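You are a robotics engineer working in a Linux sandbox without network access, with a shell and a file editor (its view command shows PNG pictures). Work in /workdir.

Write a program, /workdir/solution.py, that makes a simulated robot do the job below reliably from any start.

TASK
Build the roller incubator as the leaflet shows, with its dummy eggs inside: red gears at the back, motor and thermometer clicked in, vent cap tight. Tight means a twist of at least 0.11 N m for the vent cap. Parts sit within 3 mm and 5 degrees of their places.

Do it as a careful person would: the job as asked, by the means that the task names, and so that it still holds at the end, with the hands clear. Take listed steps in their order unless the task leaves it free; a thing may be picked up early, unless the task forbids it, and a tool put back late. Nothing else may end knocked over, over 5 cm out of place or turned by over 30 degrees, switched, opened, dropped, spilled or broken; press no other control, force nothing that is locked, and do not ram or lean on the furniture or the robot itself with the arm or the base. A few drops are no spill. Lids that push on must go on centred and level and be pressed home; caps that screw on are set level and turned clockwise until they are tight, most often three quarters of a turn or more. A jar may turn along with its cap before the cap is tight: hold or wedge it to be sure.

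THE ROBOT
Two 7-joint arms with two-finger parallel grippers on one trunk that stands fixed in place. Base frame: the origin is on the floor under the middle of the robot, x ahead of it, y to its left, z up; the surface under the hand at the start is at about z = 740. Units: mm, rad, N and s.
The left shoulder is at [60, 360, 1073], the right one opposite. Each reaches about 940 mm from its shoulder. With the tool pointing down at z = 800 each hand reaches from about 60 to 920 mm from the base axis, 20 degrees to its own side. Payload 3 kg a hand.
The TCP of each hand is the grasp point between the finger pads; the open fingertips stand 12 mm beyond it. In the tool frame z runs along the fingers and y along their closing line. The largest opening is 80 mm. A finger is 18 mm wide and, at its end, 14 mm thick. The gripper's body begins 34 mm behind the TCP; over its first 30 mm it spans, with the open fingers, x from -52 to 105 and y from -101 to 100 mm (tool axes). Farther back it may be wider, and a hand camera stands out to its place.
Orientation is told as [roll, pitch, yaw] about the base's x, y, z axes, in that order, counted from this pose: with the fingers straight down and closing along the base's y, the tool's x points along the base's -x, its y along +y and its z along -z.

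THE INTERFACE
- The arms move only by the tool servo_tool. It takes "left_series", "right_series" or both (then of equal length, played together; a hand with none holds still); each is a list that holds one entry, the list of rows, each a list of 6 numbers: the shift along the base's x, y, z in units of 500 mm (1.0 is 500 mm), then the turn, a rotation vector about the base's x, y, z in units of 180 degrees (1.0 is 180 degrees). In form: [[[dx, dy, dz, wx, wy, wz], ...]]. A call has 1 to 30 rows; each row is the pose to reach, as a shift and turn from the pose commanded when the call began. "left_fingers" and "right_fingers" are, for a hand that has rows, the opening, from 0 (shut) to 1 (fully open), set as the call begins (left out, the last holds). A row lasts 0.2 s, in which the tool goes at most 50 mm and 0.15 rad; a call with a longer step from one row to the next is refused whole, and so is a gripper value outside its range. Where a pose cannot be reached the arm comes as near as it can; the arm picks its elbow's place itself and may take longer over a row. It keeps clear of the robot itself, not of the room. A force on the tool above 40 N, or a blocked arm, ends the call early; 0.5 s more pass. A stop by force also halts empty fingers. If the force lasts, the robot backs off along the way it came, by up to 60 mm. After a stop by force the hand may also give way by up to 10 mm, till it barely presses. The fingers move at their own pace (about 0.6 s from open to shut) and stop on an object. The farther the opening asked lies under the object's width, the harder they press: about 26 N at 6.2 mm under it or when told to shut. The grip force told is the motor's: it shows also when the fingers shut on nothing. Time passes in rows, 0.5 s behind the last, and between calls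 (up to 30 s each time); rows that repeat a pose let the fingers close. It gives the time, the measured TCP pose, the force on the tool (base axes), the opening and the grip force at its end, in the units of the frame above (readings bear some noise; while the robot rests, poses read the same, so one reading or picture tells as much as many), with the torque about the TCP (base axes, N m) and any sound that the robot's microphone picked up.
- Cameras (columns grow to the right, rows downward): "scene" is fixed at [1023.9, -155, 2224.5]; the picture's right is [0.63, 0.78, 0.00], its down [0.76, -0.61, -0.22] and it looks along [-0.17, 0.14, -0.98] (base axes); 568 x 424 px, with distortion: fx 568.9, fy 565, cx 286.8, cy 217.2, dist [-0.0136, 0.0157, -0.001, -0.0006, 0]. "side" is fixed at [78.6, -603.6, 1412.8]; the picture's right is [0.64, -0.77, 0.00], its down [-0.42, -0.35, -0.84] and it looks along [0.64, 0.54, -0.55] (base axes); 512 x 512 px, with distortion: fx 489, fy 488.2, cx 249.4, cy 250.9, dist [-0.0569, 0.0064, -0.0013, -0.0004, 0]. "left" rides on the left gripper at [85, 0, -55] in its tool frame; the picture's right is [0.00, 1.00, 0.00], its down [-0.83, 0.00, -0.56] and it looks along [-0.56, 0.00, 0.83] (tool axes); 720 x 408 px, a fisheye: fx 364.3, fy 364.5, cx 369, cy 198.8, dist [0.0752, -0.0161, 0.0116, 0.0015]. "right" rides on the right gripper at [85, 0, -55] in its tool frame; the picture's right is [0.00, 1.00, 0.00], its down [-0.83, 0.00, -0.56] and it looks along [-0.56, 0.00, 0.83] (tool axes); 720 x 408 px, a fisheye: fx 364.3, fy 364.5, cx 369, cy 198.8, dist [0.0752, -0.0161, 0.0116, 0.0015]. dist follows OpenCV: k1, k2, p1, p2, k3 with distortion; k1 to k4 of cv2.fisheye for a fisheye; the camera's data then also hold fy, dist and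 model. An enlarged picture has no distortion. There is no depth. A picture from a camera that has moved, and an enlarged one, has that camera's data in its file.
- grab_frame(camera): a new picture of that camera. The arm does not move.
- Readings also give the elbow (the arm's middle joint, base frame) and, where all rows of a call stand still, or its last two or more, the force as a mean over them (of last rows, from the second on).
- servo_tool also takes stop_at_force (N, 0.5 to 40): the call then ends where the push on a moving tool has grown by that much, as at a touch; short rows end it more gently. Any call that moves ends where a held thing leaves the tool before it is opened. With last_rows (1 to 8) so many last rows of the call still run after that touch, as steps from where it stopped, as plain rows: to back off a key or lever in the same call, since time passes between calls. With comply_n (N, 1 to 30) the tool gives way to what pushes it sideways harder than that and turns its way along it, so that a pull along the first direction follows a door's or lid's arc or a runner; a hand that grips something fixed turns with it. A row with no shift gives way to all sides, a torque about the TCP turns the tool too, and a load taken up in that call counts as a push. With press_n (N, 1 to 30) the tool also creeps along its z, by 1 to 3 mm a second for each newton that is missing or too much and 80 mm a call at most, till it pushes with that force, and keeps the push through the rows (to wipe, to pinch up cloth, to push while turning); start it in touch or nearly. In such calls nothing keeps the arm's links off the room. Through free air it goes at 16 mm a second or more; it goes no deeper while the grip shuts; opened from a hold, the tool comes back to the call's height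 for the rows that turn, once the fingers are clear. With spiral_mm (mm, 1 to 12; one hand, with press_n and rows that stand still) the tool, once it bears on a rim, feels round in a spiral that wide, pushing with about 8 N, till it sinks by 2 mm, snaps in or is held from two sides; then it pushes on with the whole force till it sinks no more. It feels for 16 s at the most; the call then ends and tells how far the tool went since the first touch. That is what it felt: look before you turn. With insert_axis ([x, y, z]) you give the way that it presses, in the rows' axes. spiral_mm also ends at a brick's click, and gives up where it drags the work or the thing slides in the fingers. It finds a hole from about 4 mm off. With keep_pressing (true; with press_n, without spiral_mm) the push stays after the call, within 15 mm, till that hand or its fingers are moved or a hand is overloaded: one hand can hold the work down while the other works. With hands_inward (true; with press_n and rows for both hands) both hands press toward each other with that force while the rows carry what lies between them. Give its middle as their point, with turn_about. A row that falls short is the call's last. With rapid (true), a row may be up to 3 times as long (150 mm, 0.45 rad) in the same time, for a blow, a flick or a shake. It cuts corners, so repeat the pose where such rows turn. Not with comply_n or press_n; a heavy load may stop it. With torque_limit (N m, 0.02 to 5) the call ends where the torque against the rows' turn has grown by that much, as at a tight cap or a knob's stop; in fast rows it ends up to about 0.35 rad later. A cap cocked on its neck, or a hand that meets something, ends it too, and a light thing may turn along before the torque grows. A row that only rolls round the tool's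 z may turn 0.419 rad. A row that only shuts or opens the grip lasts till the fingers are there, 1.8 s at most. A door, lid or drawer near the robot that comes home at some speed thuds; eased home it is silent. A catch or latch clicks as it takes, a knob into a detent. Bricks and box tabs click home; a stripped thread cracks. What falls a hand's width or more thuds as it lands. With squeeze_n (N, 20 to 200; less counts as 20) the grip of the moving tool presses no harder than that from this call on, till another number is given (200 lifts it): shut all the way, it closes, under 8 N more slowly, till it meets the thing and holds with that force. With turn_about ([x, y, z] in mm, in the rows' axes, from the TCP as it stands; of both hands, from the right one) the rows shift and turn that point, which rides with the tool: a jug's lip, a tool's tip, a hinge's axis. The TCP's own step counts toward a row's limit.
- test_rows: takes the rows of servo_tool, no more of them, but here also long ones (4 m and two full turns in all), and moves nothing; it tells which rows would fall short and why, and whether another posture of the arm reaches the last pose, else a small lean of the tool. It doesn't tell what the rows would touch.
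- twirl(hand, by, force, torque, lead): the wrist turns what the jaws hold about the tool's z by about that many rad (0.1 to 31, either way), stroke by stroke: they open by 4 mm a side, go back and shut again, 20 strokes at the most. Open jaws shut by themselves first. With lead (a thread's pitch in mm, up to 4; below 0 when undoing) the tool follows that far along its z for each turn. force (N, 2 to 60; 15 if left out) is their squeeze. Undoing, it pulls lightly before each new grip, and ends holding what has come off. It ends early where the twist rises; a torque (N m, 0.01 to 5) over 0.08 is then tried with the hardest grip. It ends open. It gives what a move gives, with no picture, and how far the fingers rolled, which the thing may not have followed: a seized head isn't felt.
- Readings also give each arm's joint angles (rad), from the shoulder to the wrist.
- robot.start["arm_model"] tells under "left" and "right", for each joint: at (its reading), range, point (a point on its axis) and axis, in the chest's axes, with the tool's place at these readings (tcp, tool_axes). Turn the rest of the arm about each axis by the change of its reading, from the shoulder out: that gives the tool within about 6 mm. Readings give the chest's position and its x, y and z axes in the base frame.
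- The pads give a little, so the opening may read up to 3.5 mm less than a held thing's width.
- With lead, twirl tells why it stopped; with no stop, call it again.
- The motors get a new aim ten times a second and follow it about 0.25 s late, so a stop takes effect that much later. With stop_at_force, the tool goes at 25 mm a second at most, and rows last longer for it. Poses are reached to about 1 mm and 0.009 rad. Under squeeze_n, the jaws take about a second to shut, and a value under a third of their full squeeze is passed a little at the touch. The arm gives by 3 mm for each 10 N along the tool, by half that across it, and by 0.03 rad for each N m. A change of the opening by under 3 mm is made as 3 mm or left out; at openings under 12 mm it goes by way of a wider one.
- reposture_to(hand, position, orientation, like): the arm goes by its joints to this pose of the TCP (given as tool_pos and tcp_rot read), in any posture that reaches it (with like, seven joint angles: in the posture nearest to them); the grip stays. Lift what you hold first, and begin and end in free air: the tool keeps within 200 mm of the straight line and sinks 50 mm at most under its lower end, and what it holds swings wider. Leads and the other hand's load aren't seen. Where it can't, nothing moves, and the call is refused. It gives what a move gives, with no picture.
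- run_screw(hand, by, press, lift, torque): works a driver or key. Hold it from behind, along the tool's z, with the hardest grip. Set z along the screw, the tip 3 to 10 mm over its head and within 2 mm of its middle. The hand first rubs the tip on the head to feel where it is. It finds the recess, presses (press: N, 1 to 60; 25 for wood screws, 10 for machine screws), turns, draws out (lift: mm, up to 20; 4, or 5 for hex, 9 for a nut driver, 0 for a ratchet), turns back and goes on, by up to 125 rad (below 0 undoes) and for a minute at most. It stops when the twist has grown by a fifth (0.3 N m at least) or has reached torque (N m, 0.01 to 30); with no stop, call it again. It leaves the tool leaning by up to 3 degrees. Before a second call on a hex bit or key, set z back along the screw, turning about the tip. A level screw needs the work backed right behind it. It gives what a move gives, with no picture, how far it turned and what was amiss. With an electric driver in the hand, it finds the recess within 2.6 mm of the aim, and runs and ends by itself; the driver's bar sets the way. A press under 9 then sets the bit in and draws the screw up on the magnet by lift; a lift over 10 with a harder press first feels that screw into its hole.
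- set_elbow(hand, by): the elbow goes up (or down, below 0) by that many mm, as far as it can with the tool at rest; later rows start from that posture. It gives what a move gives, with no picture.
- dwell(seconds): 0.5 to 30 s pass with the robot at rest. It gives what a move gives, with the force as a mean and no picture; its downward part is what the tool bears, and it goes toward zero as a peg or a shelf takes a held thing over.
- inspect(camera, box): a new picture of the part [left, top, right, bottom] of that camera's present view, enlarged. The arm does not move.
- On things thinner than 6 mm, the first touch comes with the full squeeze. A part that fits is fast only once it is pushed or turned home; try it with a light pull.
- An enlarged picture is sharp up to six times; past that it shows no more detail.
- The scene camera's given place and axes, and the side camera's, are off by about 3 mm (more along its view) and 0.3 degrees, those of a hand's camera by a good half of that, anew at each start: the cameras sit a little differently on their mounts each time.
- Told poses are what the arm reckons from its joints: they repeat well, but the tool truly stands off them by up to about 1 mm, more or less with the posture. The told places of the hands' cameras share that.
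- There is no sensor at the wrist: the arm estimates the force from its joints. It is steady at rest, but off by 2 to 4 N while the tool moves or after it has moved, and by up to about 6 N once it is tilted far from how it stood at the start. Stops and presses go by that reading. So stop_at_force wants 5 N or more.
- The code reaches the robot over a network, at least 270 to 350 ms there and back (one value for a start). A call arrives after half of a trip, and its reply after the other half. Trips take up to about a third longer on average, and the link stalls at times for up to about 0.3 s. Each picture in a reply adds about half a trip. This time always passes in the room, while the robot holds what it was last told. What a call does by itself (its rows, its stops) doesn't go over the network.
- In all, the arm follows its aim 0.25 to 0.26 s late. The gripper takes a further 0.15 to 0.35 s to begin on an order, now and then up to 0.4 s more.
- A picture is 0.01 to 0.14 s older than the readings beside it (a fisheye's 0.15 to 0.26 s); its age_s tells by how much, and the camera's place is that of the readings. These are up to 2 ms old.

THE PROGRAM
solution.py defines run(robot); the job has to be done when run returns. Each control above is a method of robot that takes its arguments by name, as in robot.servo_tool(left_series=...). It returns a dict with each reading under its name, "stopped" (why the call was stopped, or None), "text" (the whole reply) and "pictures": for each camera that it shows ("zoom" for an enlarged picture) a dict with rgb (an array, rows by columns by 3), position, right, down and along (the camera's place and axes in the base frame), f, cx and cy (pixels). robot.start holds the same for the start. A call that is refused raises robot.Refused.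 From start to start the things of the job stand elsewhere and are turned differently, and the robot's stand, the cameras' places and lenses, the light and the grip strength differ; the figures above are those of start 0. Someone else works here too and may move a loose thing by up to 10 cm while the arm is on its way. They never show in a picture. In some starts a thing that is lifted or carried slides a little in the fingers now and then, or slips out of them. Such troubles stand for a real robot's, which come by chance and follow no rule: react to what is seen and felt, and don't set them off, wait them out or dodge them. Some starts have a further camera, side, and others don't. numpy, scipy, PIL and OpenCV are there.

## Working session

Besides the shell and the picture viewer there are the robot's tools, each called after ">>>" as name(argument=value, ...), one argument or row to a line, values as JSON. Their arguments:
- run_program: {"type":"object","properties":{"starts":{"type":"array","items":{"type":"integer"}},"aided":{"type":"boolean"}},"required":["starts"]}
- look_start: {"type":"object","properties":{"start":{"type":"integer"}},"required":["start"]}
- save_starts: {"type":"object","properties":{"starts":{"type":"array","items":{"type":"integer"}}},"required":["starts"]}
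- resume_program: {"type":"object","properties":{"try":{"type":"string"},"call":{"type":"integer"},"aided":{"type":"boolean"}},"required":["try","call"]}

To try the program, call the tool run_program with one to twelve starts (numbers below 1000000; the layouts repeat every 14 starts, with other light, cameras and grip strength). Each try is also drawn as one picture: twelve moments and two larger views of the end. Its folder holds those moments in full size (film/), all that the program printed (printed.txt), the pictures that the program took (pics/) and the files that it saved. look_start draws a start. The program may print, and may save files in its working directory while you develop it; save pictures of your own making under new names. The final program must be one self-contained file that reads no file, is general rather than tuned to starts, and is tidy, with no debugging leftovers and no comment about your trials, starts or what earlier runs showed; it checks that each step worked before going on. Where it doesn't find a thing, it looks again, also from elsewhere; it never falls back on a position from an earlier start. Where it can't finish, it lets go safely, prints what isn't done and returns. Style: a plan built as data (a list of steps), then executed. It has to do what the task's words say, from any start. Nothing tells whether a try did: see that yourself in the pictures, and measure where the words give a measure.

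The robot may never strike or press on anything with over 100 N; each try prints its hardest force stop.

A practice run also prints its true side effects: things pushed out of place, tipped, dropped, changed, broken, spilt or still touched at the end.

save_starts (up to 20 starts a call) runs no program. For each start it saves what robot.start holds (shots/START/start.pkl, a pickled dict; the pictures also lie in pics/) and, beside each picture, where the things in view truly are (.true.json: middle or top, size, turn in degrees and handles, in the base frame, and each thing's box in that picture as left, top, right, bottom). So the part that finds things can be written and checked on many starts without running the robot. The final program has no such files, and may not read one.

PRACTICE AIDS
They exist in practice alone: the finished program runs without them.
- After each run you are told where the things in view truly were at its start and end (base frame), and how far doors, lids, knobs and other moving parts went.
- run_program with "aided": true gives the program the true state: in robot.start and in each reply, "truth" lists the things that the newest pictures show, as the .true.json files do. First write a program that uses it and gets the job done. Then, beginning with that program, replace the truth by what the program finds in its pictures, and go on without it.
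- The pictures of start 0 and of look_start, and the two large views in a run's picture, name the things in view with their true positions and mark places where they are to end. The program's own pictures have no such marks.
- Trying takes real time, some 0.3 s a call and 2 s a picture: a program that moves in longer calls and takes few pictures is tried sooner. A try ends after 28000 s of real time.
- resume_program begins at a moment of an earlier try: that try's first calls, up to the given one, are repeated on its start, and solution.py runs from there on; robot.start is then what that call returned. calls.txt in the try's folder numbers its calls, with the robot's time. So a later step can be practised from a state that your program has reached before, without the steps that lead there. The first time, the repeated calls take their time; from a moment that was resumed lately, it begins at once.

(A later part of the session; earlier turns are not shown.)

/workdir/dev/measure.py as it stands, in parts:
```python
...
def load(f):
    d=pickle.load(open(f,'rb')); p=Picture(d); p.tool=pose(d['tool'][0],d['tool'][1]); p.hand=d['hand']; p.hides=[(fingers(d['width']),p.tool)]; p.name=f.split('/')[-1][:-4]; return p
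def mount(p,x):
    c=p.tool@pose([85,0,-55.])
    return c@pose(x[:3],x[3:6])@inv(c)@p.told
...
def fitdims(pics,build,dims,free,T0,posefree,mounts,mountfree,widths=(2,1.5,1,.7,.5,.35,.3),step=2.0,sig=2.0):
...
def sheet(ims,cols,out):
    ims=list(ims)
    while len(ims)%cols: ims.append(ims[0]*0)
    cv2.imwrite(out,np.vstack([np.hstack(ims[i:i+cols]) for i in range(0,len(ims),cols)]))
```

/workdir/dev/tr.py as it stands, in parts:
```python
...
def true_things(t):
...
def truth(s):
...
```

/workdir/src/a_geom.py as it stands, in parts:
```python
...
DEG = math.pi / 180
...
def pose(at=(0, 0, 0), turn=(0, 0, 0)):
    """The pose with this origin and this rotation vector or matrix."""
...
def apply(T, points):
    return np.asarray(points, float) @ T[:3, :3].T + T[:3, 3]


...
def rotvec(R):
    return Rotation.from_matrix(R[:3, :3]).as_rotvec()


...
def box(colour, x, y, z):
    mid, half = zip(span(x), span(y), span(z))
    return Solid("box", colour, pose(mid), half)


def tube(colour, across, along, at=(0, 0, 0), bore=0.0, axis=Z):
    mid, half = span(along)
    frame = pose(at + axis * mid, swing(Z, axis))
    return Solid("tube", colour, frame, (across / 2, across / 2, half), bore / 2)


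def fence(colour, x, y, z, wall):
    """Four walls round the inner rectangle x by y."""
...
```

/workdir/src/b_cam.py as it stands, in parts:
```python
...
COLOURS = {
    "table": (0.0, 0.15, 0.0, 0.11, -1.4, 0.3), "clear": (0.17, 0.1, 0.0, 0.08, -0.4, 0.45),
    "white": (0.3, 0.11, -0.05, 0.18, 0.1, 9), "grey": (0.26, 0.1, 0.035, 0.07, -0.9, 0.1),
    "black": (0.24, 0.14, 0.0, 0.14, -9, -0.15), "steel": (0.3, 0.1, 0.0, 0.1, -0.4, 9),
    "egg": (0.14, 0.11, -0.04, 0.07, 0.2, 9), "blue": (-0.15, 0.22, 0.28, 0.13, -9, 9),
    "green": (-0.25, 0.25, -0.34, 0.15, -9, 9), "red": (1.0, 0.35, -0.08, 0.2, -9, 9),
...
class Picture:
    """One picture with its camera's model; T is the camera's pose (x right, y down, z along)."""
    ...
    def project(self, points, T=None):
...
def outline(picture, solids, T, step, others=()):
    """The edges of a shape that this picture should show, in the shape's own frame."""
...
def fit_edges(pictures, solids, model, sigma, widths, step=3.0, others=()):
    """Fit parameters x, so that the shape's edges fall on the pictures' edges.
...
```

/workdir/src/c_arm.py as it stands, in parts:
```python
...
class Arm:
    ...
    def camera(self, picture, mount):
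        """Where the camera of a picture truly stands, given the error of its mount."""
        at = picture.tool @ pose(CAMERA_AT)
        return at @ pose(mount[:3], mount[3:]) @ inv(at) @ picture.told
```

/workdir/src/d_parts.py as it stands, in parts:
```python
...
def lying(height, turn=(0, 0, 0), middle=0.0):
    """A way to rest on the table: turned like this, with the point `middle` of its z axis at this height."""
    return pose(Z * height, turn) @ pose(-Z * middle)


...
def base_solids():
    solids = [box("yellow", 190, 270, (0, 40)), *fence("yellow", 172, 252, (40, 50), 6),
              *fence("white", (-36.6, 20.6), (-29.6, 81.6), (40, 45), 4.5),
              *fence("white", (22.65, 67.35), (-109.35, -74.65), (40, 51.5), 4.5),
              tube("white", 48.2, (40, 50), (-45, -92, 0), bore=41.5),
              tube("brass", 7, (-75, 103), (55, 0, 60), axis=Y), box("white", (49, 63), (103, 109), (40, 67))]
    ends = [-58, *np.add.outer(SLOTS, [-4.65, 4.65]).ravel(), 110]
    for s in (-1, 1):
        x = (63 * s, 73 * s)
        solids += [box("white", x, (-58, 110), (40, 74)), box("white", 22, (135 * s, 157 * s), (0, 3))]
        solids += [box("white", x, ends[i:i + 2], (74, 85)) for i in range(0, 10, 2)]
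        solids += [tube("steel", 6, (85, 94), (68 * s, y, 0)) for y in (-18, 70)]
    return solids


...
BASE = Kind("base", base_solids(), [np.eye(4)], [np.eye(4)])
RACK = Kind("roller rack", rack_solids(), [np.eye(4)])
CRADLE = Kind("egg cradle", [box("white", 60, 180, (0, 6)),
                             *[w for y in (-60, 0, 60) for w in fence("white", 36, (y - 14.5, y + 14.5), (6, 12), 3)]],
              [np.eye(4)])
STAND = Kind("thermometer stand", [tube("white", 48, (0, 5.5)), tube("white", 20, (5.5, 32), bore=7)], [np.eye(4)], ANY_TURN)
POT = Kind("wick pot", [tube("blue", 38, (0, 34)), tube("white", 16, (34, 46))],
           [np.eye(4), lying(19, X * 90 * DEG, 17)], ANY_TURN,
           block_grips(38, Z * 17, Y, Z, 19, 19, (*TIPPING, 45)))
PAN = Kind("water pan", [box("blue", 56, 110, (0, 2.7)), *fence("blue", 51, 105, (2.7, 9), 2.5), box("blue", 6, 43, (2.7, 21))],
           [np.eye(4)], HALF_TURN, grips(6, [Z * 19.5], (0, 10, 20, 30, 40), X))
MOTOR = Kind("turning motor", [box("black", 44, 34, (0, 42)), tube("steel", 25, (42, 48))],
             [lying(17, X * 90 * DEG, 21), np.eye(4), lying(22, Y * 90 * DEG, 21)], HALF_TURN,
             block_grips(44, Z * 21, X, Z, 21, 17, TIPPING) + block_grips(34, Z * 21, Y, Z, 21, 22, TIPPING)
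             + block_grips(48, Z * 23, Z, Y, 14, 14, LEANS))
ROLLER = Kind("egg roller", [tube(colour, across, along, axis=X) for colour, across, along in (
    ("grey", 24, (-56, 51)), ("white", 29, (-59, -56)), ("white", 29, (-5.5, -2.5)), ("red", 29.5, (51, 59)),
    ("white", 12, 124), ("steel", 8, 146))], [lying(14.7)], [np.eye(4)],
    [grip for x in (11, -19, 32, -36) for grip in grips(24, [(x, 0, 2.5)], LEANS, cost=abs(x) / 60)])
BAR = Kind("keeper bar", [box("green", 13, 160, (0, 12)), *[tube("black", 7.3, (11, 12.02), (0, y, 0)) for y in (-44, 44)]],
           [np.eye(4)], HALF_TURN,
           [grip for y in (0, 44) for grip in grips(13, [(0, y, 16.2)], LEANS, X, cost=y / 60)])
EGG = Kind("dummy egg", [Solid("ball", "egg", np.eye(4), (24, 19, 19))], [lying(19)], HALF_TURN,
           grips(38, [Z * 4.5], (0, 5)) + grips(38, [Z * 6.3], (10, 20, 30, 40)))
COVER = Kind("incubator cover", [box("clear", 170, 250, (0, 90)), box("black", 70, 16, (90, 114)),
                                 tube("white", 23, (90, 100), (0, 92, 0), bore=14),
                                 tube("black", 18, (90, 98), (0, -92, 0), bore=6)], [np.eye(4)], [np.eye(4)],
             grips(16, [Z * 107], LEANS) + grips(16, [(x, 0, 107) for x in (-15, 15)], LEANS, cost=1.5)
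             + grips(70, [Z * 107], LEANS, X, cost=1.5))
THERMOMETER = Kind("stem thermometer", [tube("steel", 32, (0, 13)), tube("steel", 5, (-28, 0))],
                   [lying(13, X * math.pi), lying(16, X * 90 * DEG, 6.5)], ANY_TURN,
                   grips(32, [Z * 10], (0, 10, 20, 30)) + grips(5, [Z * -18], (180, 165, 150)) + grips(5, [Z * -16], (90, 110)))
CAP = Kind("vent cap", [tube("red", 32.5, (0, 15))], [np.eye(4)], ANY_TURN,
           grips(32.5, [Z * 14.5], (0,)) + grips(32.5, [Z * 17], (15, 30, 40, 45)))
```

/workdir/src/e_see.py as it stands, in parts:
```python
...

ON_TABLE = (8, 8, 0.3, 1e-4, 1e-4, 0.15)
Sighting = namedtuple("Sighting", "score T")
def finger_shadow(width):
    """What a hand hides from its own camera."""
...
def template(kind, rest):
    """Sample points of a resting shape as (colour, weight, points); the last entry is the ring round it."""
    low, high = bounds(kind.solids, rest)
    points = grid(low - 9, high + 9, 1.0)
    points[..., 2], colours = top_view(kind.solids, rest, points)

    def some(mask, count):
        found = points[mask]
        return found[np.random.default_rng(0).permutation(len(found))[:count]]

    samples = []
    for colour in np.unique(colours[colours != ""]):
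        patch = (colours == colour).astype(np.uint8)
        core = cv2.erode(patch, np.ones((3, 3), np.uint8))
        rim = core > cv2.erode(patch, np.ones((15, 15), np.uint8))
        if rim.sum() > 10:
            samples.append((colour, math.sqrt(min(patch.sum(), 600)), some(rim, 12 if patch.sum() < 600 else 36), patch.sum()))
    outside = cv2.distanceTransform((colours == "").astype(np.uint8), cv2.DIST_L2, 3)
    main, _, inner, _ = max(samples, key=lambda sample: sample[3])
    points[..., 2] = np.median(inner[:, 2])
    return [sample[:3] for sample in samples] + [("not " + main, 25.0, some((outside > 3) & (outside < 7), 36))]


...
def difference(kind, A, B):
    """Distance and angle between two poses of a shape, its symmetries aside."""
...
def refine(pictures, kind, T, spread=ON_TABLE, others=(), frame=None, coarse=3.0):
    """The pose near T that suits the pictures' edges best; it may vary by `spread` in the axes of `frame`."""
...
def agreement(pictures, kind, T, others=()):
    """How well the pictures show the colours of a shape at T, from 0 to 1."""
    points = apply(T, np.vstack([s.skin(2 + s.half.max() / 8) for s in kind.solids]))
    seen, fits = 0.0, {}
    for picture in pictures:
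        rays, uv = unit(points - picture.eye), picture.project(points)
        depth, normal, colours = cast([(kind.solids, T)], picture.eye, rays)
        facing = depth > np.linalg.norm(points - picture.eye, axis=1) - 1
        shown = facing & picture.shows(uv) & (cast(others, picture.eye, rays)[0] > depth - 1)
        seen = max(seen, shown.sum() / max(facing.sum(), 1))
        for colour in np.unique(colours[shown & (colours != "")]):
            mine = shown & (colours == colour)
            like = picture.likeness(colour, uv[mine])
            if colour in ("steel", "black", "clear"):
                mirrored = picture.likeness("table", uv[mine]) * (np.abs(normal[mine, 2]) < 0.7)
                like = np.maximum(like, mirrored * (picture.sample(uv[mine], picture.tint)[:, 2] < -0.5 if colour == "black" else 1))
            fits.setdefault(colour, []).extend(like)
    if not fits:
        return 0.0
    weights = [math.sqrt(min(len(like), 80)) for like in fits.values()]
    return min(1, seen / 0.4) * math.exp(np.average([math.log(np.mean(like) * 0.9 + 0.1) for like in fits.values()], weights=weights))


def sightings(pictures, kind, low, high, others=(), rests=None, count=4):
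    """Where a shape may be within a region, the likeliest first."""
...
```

```bash
cd /workdir; python3 - <<'E'
s=open('src/e_see.py').read()
s=s.replace("ON_TABLE = (8, 8, 0.3, 1e-4, 1e-4, 0.15)","ON_TABLE = (8, 8, 0.02, 1e-4, 1e-4, 0.15)")
s=s.replace('''    for colour in np.unique(colours[colours != ""]):
        patch''','''    for colour in sorted(set(colours.ravel()) & set(COLOURS)):
        patch''')
s=s.replace('''        for colour in np.unique(colours[shown & (colours != "")]):''','''        for colour in sorted(set(colours[shown]) & set(COLOURS)):''')
s+='''

def calibrate(arms, pictures, base):
    """Fit the base's pose together with how each hand's camera sits on its mount."""
    def model(x, picture):
        k = 3 + 6 * arms.index(picture.arm)
        return base @ pose((x[0], x[1], 0), Z * x[2]), picture.arm.camera(picture, x[k:k + 6])

    spread = [5, 5, 0.05] + [0.4, 0.4, 0.4, 0.0008, 0.0008, 0.0008] * 2
    x, share = fit_edges(pictures, BASE.solids, model, spread, (4, 3, 2, 1.4, 1, 0.7, 0.5, 0.4), 5.0)
    arms[0].mount, arms[1].mount = x[3:9], x[9:]
    for picture in pictures:
        picture.T = model(x, picture)[1]
        picture.maps.clear()
    return Sighting(share, model(x, pictures[0])[0])
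'''
open('src/e_see.py','w').write(s)
s=open('src/d_parts.py').read()
s=s.replace('tube("black", 7.3','tube("hole", 7.3')
open('src/d_parts.py','w').write(s)
E
cat >> dev/tr.py <<'E'
def survey(s):
    d=pickle.load(open(f'/workdir/shots/{s}/start.pkl','rb')); arms=[Arm(None,d,h) for h in('left','right')]; P=[]
    for q in pickle.load(open(f'/workdir/runs/010_start{s}/survey.pkl','rb')):
        p=Picture(q,[(finger_shadow(q['width']),q['tool'])]); p.tool=q['tool']; p.arm=arms[q['hand']=='right']; p.tag=q['tag']; P.append(p)
    return arms,P
def draw(p,bodies,k=2,step=2,cols=((255,0,255),(0,255,255),(0,255,0))):
    im=cv2.resize(p.rgb[:,:,::-1],None,fx=k,fy=k,interpolation=cv2.INTER_CUBIC)
    for i,(S,T) in enumerate(bodies):
        e=outline(p,S,T,step,[b for b in bodies if b[1] is not T])
        for u,v in p.project(apply(T,e.points)): cv2.circle(im,(int(((u+.5)*k-.5)*16),int(((v+.5)*k-.5)*16)),12,cols[0],-1,cv2.LINE_AA,4)
    return im
E
cat > /tmp/t2.py <<'E'
exec(open('/workdir/dev/tr.py').read())
out={}
for s in map(int,sys.argv[1:]):
    arms,P=survey(s); t=time.time()
    B=sightings([P[1],P[3]],BASE,(650,-150),(880,300),count=1)[0]; t1=time.time()
    C=calibrate(arms,P,B.T); print(s,f'{t1-t:.1f} {time.time()-t1:.1f}s',f'{B.score:.2f} {C.score:.2f}',C.T[:3,3],rotvec(C.T)[2]/DEG,*[(a.mount[:3],a.mount[3:]/DEG) for a in arms])
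    out[s]=(C.T,[a.mount for a in arms])
    print('   per picture offsets',*[refine([p],BASE,C.T,(3,3,3,1e-4,1e-4,.02),coarse=1.5).T[:3,3]-C.T[:3,3] for p in P[4:]])
pickle.dump(out,open('/workdir/dev/cal.pkl','wb'))
cv2.imwrite('/tmp/s.png',np.vstack([draw(P[i],[(BASE.solids,C.T)],step=4) for i in(5,7)]))
E
python3 /tmp/t2.py 0 1 2 4 5 8 9 11
```

```text
0 1.3 2.4s 0.68 0.62 [763.11  45.49 739.96] -0.02662544467703866 (array([-0.97, -0.39, -0.47]), array([-0.12, -0.22,  0.15])) (array([ 1.74, -1.31, -3.88]), array([-0.1 , -0.14,  0.01]))
   per picture offsets [0.01 0.99 0.21] [ 0.05  0.14 -0.08] [ 0.37  0.11 -0.17] [ 0.19 -0.38 -0.41] [-0.02 -0.09  0.02] [-0.36 -0.12  0.49]
1 1.2 2.3s 0.69 0.64 [763.34  45.68 739.96] -0.05574542954073432 (array([ 1.98,  1.07, -1.51]), array([-0.15,  0.02,  0.19])) (array([ 0.2 ,  0.59, -0.6 ]), array([-0.05,  0.05, -0.03]))
   per picture offsets [-0.19  0.51  0.29] [ 0.12  0.31 -0.26] [ 0.27 -0.03  0.17] [ 0.14 -0.33  0.05] [-0.03 -0.13  0.03] [-0.27 -0.12  0.22]
2 1.2 2.4s 0.71 0.65 [763.04  44.75 739.98] 0.014421767717875287 (array([ 0.08, -1.24, -1.4 ]), array([-0.12,  0.02, -0.01])) (array([ 0.61, -2.08, -0.68]), array([-0.07, -0.13,  0.05]))
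   per picture offsets [0.07 0.06 0.49] [-0.01 -0.05 -0.12] [ 0.04  0.17 -0.1 ] [ 0.08  0.24 -0.34] [-0.03 -0.01  0.28] [-0.03 -0.1   0.39]
4 1.2 2.4s 0.67 0.65 [763.33  45.38 740.04] -0.04706413068969893 (array([-1.47, -1.35,  3.69]), array([ 0.01,  0.12, -0.22])) (array([-0.86, -0.98,  1.55]), array([-0.18, -0.09,  0.06]))
   per picture offsets [-0.25  0.09  0.03] [-0.06  0.36 -0.03] [0.1  0.46 0.51] [ 0.41 -0.31  0.04] [-0.04  0.03  0.04] [-0.03 -0.57  0.18]
5 1.2 2.4s 0.63 0.65 [763.02  44.93 739.95] -0.013237839235951798 (array([ 0.28, -2.33,  3.94]), array([-0.03,  0.1 ,  0.15])) (array([ 0.3 ,  0.26, -1.04]), array([-0.24, -0.05,  0.01]))
   per picture offsets [-0.41  1.04 -0.1 ] [0.06 0.52 0.06] [0.25 0.36 0.44] [ 0.33 -0.63 -0.01] [-0.02 -0.18  0.  ] [-0.32 -0.42 -0.1 ]
8 1.3 2.4s 0.70 0.64 [763.04 145.33 739.98] -0.02766946844126125 (array([-0.94,  0.75,  1.39]), array([-0.09,  0.16, -0.07])) (array([ 2.07, -0.4 , -3.49]), array([-0.02, -0.09, -0.23]))
   per picture offsets [-0.03  0.31 -0.07] [-0.05  0.52  0.07] [0.4  0.12 0.27] [ 0.29 -0.48 -0.4 ] [-0.01 -0.04  0.5 ] [-0.6  -0.84 -0.04]
9 1.2 2.4s 0.68 0.66 [763.05  -4.85 740.04] -0.010502568449590854 (array([ 0.7 , -0.25,  2.89]), array([-0.16, -0.3 , -0.04])) (array([-1.18,  0.22, -0.71]), array([ 0.2 , -0.14, -0.04]))
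   per picture offsets [ 0.36  0.   -0.19] [ 0.11 -0.05  0.09] [-0.05 -0.5   0.05] [-0.38 -0.11  0.04] [ 0.01  0.27 -0.  ] [-0.03  0.27  0.68]
11 1.3 2.4s 0.68 0.66 [763.08  -4.55 739.96] -0.005858942257668118 (array([ 0.74,  0.17, -1.12]), array([ 0.06, -0.1 , -0.05])) (array([ 2.69, -0.52, -3.75]), array([-0.28,  0.03, -0.2 ]))
   per picture offsets [-0.16  0.48  0.11] [ 0.11  0.18 -0.02] [ 0.2   0.27 -0.07] [ 0.21 -0.47 -0.18] [ 0.07  0.07 -0.2 ] [-0.24 -0.48  0.73]
```

View /tmp/s.png

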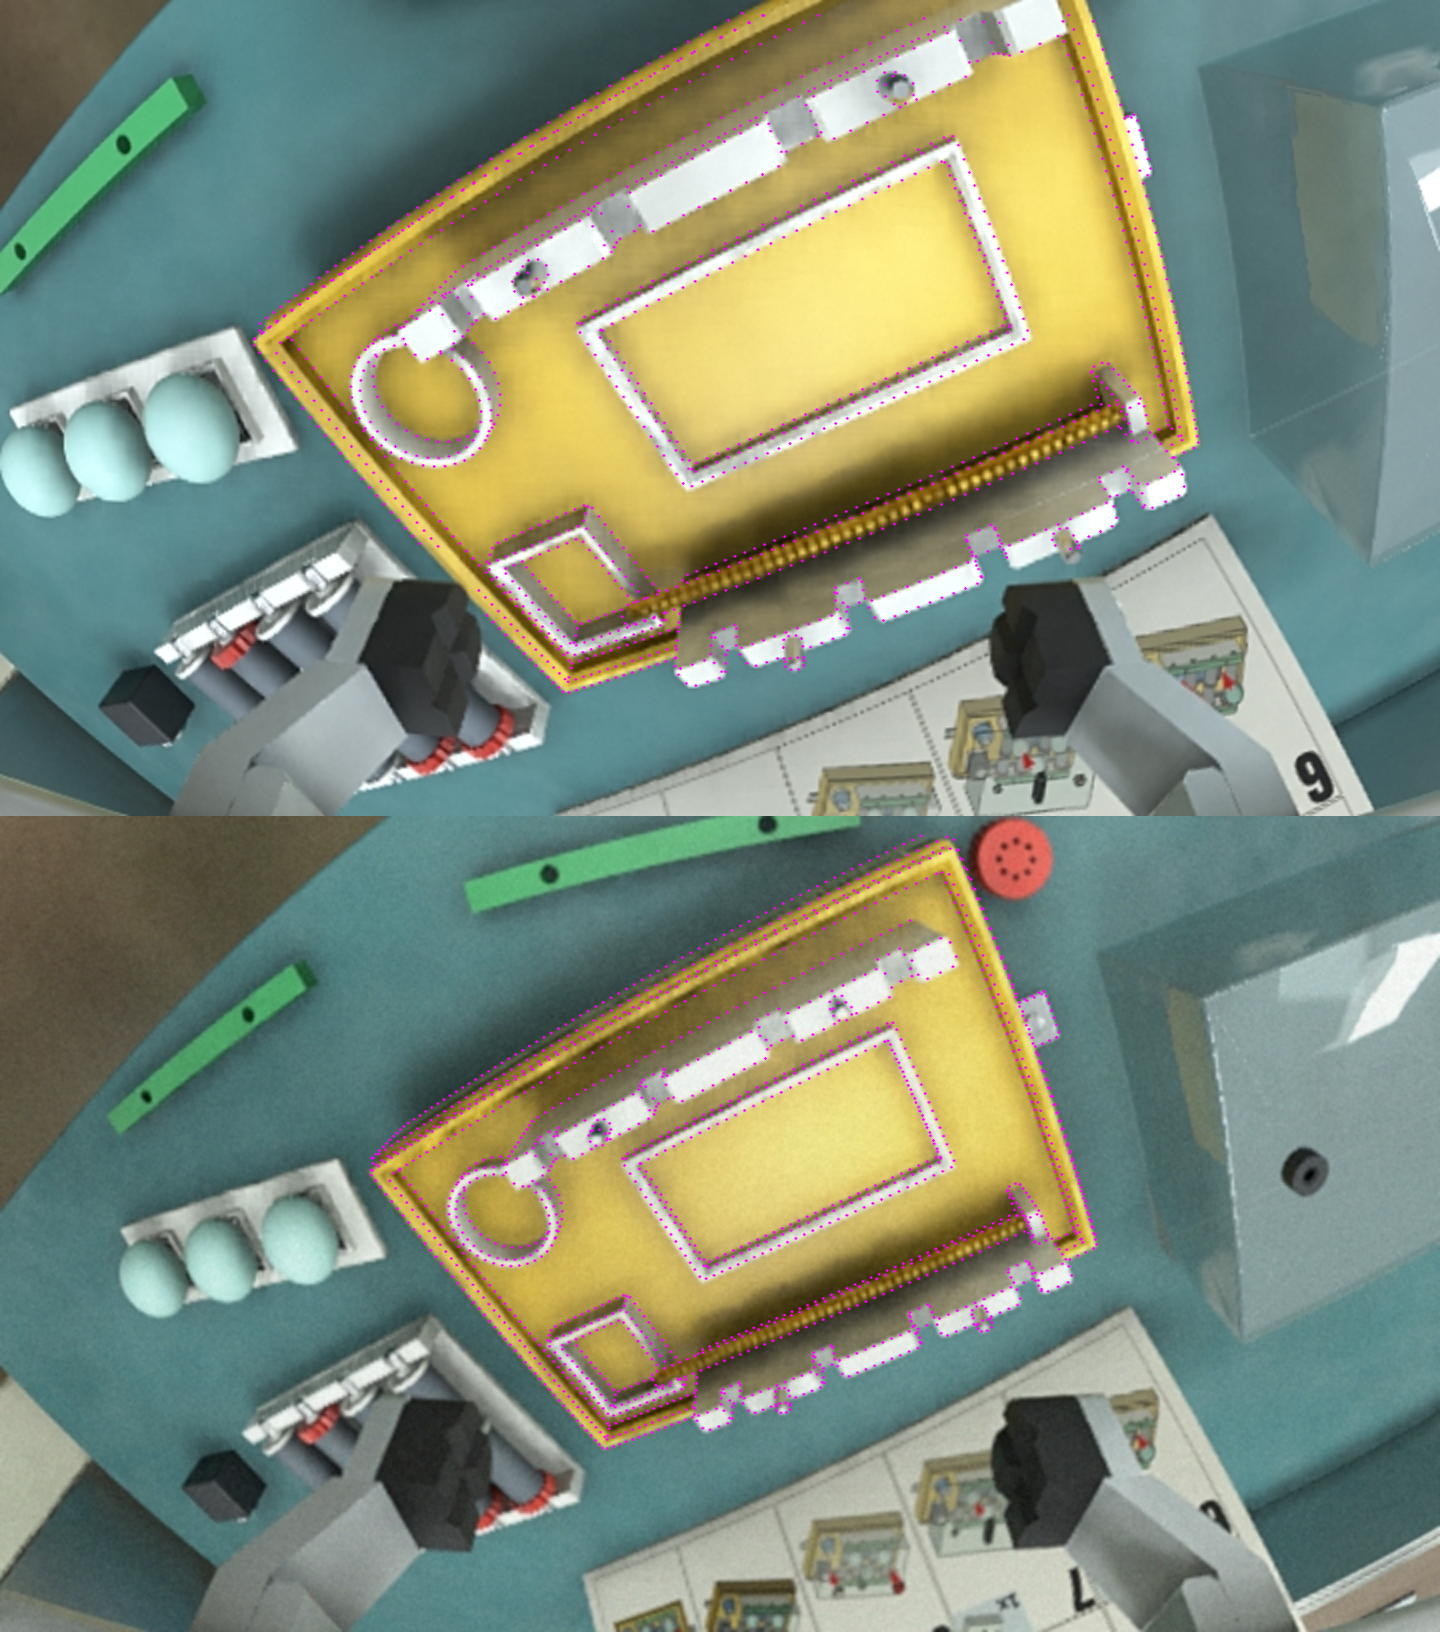

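```bash
cd /workdir; sed -i 's/p=Picture(d); p.tool/p=Picture(d); p.tool/' dev/measure.py; cat > /tmp/m1.py <<'E'
exec(open('/workdir/dev/measure.py').read())
import glob
P=[load(f) for f in sorted(glob.glob('runs/005_start12/base?.pkl'))+[f'runs/007_start12/{n}.pkl' for n in('rim','notch','sock')]]
def cham(col,cx,cy,x,y,top,wall,c,h):
    return fence(col,(cx-x/2,cx+x/2),(cy-y/2,cy+y/2),(40,top-h),wall)+fence(col,(cx-x/2-c,cx+x/2+c),(cy-y/2-c,cy+y/2+c),(top-h,top),wall-c)
def build(bx,by,rx,ry,rt,rw,rc,rh,pcx,pcy,px,py,pt,pw,pc,ph,scx,scy,sx,sy,st,sw,sc,sh,ocx,ocy,oi,oo,ot,oc,oh,wx,wz,wd,ri,ro,rtop,nb,nw,nc,y0,y1,pd,pz):
    S=[box('yellow',bx,by,(1.5,38.5)),*cham('yellow',0,0,rx,ry,rt,rw,rc,rh),*cham('white',pcx,pcy,px,py,pt,pw,pc,ph),*cham('white',scx,scy,sx,sy,st,sw,sc,sh),
       box('yellow',rx+2,ry+2,(30,40)),
       tube('white',oo,(40,ot-oh),(ocx,ocy,0),bore=oi),tube('white',oo,(ot-oh,ot),(ocx,ocy,0),bore=oi+2*oc),tube('brass',wd,(-75,103),(wx,0,wz),axis=Y),box('white',(49,63),(103,109),(40,67))]
    SL=np.array([-40,4,48,92.]); ends=[y0,*np.add.outer(SL,[-nw/2,nw/2]).ravel(),y1]; e2=[y0,*np.add.outer(SL,[-nw/2-nc,nw/2+nc]).ravel(),y1]
    for s in(-1,1):
        x=(ri*s,ro*s); S+=[box('white',x,(y0,y1),(40,nb))]+[box('white',x,ends[i:i+2],(nb,rtop-nc)) for i in range(0,10,2)]+[box('white',x,e2[i:i+2],(rtop-nc,rtop)) for i in range(0,10,2)]
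        S+=[tube('steel',pd,(rtop,pz),(68*s,y,0)) for y in(-18,70)]
    return S
D=dict(bx=189,by=269,rx=172,ry=252,rt=50,rw=5,rc=3,rh=3,pcx=-8,pcy=26,px=57.2,py=111.2,pt=45,pw=4.5,pc=2,ph=2,scx=45,scy=-92,sx=44.7,sy=34.7,st=51.5,sw=4.5,sc=2,sh=2,ocx=-45,ocy=-92,oi=39.5,oo=48.2,ot=50,oc=2,oh=2,wx=55,wz=60,wd=7,ri=63,ro=73,rtop=85,nb=74,nw=9,nc=1.5,y0=-58,y1=110,pd=6,pz=93.5)
M=pickle.load(open('dev/mount12.pkl','rb')); M={'left':M['left']}
S,T,M=fitdims(P,build,D,None,pose([763,45,740]),[2,2,.02,1e-4,1e-4,.003],M,True,widths=(1.2,.8,.6,.45,.35,.3),step=2.5,sig=1.5)
sheet([draw(P[i],S,T) for i in(-3,-1,1,3)],2,'/tmp/s.png')
E
time python3 /tmp/m1.py
```

```text
match [0.65 0.65 0.64 0.67 0.64 0.63 0.68 0.52 0.68 0.63]
bx=189.80(0.03), by=270.16(0.04), rx=172.38(0.02), ry=252.11(0.03), rt=48.94(0.02), rw=6.21(0.01), rc=6.31(0.01), rh=3.11(0.02), pcx=-8.15(0.01), pcy=26.03(0.01), px=57.51(0.06), py=111.43(0.06), pt=46.72(0.03), pw=4.33(0.03), pc=-0.99(0.03), ph=0.11(0.04), scx=45.18(0.02), scy=-92.16(0.02), sx=45.05(0.05), sy=35.11(0.05), st=51.50(0.04), sw=4.27(0.03), sc=0.22(0.03), sh=2.16(0.06), ocx=-45.19(0.01), ocy=-92.09(0.02), oi=41.57(0.04), oo=48.34(0.02), ot=49.88(0.03), oc=0.00(0.03), oh=0.00(0.03), wx=56.09(0.02), wz=57.38(0.03), wd=7.03(0.02), ri=63.02(0.01), ro=73.36(0.01), rtop=84.60(0.02), nb=73.52(0.03), nw=9.27(0.02), nc=-0.03(0.01), y0=-58.01(0.02), y1=110.15(0.02), pd=5.55(0.03), pz=93.56(0.05)
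pose [762.21  44.47 740.09] [ 0.06  0.05 -0.02]
left [ 1.26 -0.03 -0.84] [-0.05 -0.11  0.17]
real	0m47.090s
user	0m47.810s
sys	0m0.152s
```

View /tmp/s.png

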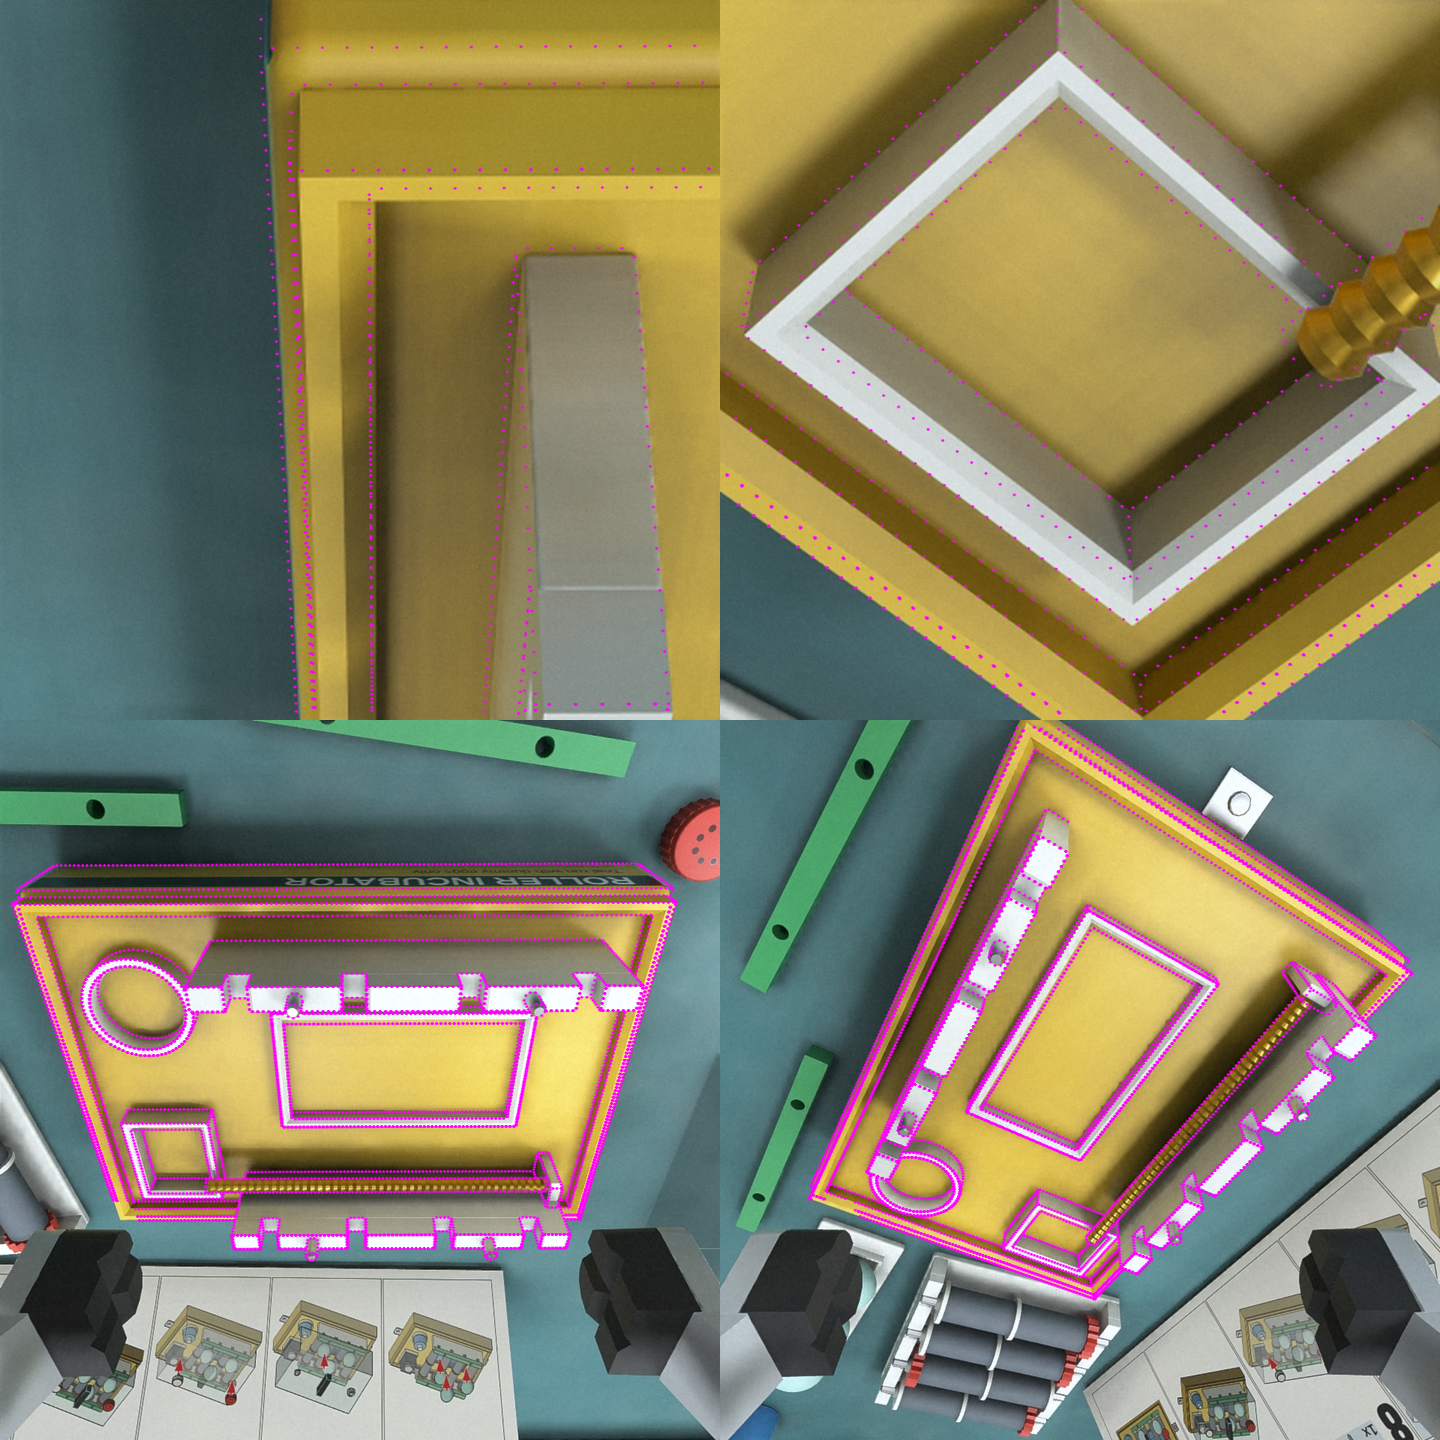

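```bash
cd /workdir; python3 - <<'E'
s=open('src/d_parts.py').read()
s=s.replace('(40, 50), 6),','(40, 49.5), 6),').replace('(40, 45), 4.5)','(40, 46), 4.4)').replace('(55, 0, 60)','(56, 0, 57.5)')
open('src/d_parts.py','w').write(s)
E
cat > /tmp/t3.py <<'E'
exec(open('/workdir/dev/tr.py').read())
cal=pickle.load(open('/workdir/dev/cal.pkl','rb'))
only=[a for a in sys.argv[1:] if not a.isdigit()]
for s in map(int,[a for a in sys.argv[1:] if a.isdigit()]):
    arms,P=survey(s)
    for a,m in zip(arms,cal[s][1]): a.mount=m
    for p in P: p.T=p.arm.camera(p,p.arm.mount)
    P=P[:4]; th=true_things(truth(s)); known=[(BASE.solids,cal[s][0])]
    for kind,n in[(COVER,1),(PAN,1),(POT,1),(CAP,1),(BAR,2),(ROLLER,4),(EGG,3),(RACK,1),(CRADLE,1),(MOTOR,1),(STAND,1),(THERMOMETER,1)]:
        t=time.time()
        rests=[lying(24)] if kind is ROLLER else [lying(25.5)] if kind is EGG else None
        S=sightings(P,kind,(540,-620),(1080,660),known,rests,n+2)
        txt=''
        for i,x in enumerate(S[:n+1]):
            e=[difference(kind,x.T,T) for k,T in th if k is kind]; e=min(e) if e else(-1,0)
            txt+=f' | {x.score:.2f} '+(f'({x.T[0,3]:.0f},{x.T[1,3]:.0f}) ' if not 0<=e[0]<20 else '')+f'e{e[0]:.1f},{e[1]/DEG:.0f}'+(' ##' if i==n-1 else '')
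        known+=[(kind.solids,x.T) for x in S[:n]]
        print(s,f'{kind.name[-6:]:7s}{time.time()-t:.1f}s',txt)
    cv2.imwrite(f'/tmp/o{s}.png',np.vstack([np.hstack([draw(P[i],known,1.3,3) for i in r]) for r in((2,3),(1,0))]))
E
python3 /tmp/t3.py 0 4 > /tmp/a.txt & python3 /tmp/t3.py 1 5 > /tmp/b.txt; wait; cat /tmp/a.txt /tmp/b.txt
```

```text
0  cover 2.6s  | 0.77 e0.5,0 ## | 0.36 (795,-165) e519.8,38
0 er pan 2.4s  | 0.79 e0.2,1 ## | 0.46 e17.8,22
0 ck pot 2.4s  | 0.74 e0.8,0 ## | 0.36 (627,345) e708.0,90
0 nt cap 0.7s  | 0.81 e0.1,0 ## | 0.44 (896,-193) e494.0,0
0 er bar 2.5s  | 0.84 e0.4,0 | 0.83 e0.3,0 ## | 0.67 (612,78) e38.9,0
0 roller 5.1s  | 0.74 e1.0,0 | 0.72 e4.1,180 | 0.71 e0.7,1 | 0.70 e0.7,0 ## | 0.46 e16.9,31
0 my egg 1.8s  | 0.26 (740,194) e403.3,13 | 0.25 (721,212) e419.4,48 | 0.24 (731,216) e424.0,55 ## | 0.22 (718,191) e397.4,13
0 r rack 3.7s  | 0.72 (830,-229) e-1.0,0 ## | 0.54 (827,-197) e-1.0,0
0 cradle 2.7s  | 0.63 (696,-266) e-1.0,0 ## | 0.51 (694,-237) e-1.0,0
0  motor 5.3s  | 0.40 (785,-135) e294.5,111 ## | 0.38 (837,-131) e283.8,115
0  stand 1.2s  | 0.81 e0.2,0 ## | 0.35 (658,-599) e957.2,0
0 ometer 2.5s  | 0.46 (884,-419) e-1.0,0 ## | 0.46 (901,-418) e-1.0,0
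4  cover 2.5s  | 0.79 e0.3,0 ## | 0.57 e3.6,179
4 er pan 2.3s  | 0.77 e0.7,0 ## | 0.51 (664,524) e32.6,0
4 ck pot 2.4s  | 0.75 e0.6,0 ## | 0.37 (589,-209) e26.7,90
4 nt cap 0.7s  | 0.85 e0.8,0 ## | 0.44 (796,-260) e507.8,0
4 er bar 2.6s  | 0.84 e0.5,0 | 0.83 e0.6,0 ## | 0.67 (651,119) e39.4,1
4 roller 5.1s  | 0.75 e0.4,0 | 0.72 e4.1,180 | 0.71 e0.5,1 | 0.71 e1.1,0 ## | 0.47 (821,-207) e21.6,130
4 my egg 1.8s  | 0.75 e0.9,2 | 0.75 e0.7,4 | 0.69 e3.2,35 ## | 0.68 e2.6,35
4 r rack 3.6s  | 0.72 (847,-230) e-1.0,0 ## | 0.52 (716,-248) e-1.0,0
4 cradle 2.6s  | 0.71 (676,-258) e-1.0,0 ## | 0.53 (668,-230) e-1.0,0
4  motor 5.7s  | 0.41 (875,-123) e325.7,93 ## | 0.39 (801,-135) e311.4,95
4  stand 1.2s  | 0.80 (683,322) e-1.0,0 ## | 0.50 (676,354) e-1.0,0
4 ometer 2.9s  | 0.54 (636,-179) e542.8,90 ## | 0.50 (788,-141) e510.6,90
1  cover 2.7s  | 0.75 e1.3,0 ## | 0.54 e4.8,180
1 er pan 2.3s  | 0.73 e2.0,0 ## | 0.50 (614,392) e32.5,0
1 ck pot 2.3s  | 0.74 e0.9,0 ## | 0.39 e3.4,90
1 nt cap 0.7s  | 0.78 e1.1,0 ## | 0.41 (892,-126) e279.3,0
1 er bar 2.6s  | 0.87 e0.9,0 | 0.80 e0.9,0 ## | 0.70 (621,-31) e34.0,0
1 roller 5.2s  | 0.73 e0.7,0 | 0.72 e4.8,180 | 0.71 e0.2,0 | 0.71 e0.3,0 ## | 0.56 e14.2,15
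1 my egg 2.0s  | 0.64 e1.2,2 | 0.58 e2.8,35 | 0.26 (720,212) e365.8,31 ## | 0.25 (767,211) e371.4,19
1 r rack 3.6s  | 0.70 (849,-213) e-1.0,0 ## | 0.55 (842,-185) e-1.0,0
1 cradle 2.7s  | 0.65 (694,-212) e-1.0,0 ## | 0.52 (693,-181) e-1.0,0
1  motor 5.7s  | 0.53 (864,-109) e283.5,106 ## | 0.47 (809,-123) e256.4,96
1  stand 1.2s  | 0.78 e1.2,0 ## | 0.49 (1051,295) e411.0,0
1 ometer 2.7s  | 0.50 (678,-124) e-1.0,0 ## | 0.47 (679,-294) e-1.0,0
5  cover 2.5s  | 0.30 (773,-163) e640.4,151 ## | 0.29 (769,-143) e622.7,135
5 er pan 2.3s  | 0.77 e0.3,1 ## | 0.49 (769,578) e36.1,0
5 ck pot 2.3s  | 0.78 e1.1,0 ## | 0.38 e9.7,90
5 nt cap 0.6s  | 0.83 e0.4,0 ## | 0.39 (901,-290) e564.4,0
5 er bar 2.5s  | 0.86 e0.7,0 | 0.82 e0.2,0 ## | 0.73 (608,255) e33.3,0
5 roller 4.7s  | 0.73 e1.2,1 | 0.72 e4.0,179 | 0.49 (800,-203) e30.2,126 | 0.47 (857,-257) e20.0,58 ## | 0.00 e8.5,10
5 my egg 1.8s  | 0.77 e0.7,1 | 0.36 (1082,431) e710.5,24 | 0.32 (1079,429) e707.0,72 ## | 0.27 (1014,452) e695.7,40
5 r rack 3.2s  | 0.60 (835,-233) e-1.0,0 ## | 0.50 (746,-234) e-1.0,0
5 cradle 2.6s  | 0.67 (703,-230) e-1.0,0 ## | 0.53 (703,-205) e-1.0,0
5  motor 5.0s  | 0.00 (810,-126) e325.3,112 ## | 0.00 (858,-116) e331.3,162
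5  stand 1.2s  | 0.79 e0.2,0 ## | 0.17 (869,-11) e381.9,0
5 ometer 2.5s  | 0.85 e0.5,0 ## | 0.52 e18.8,90
```

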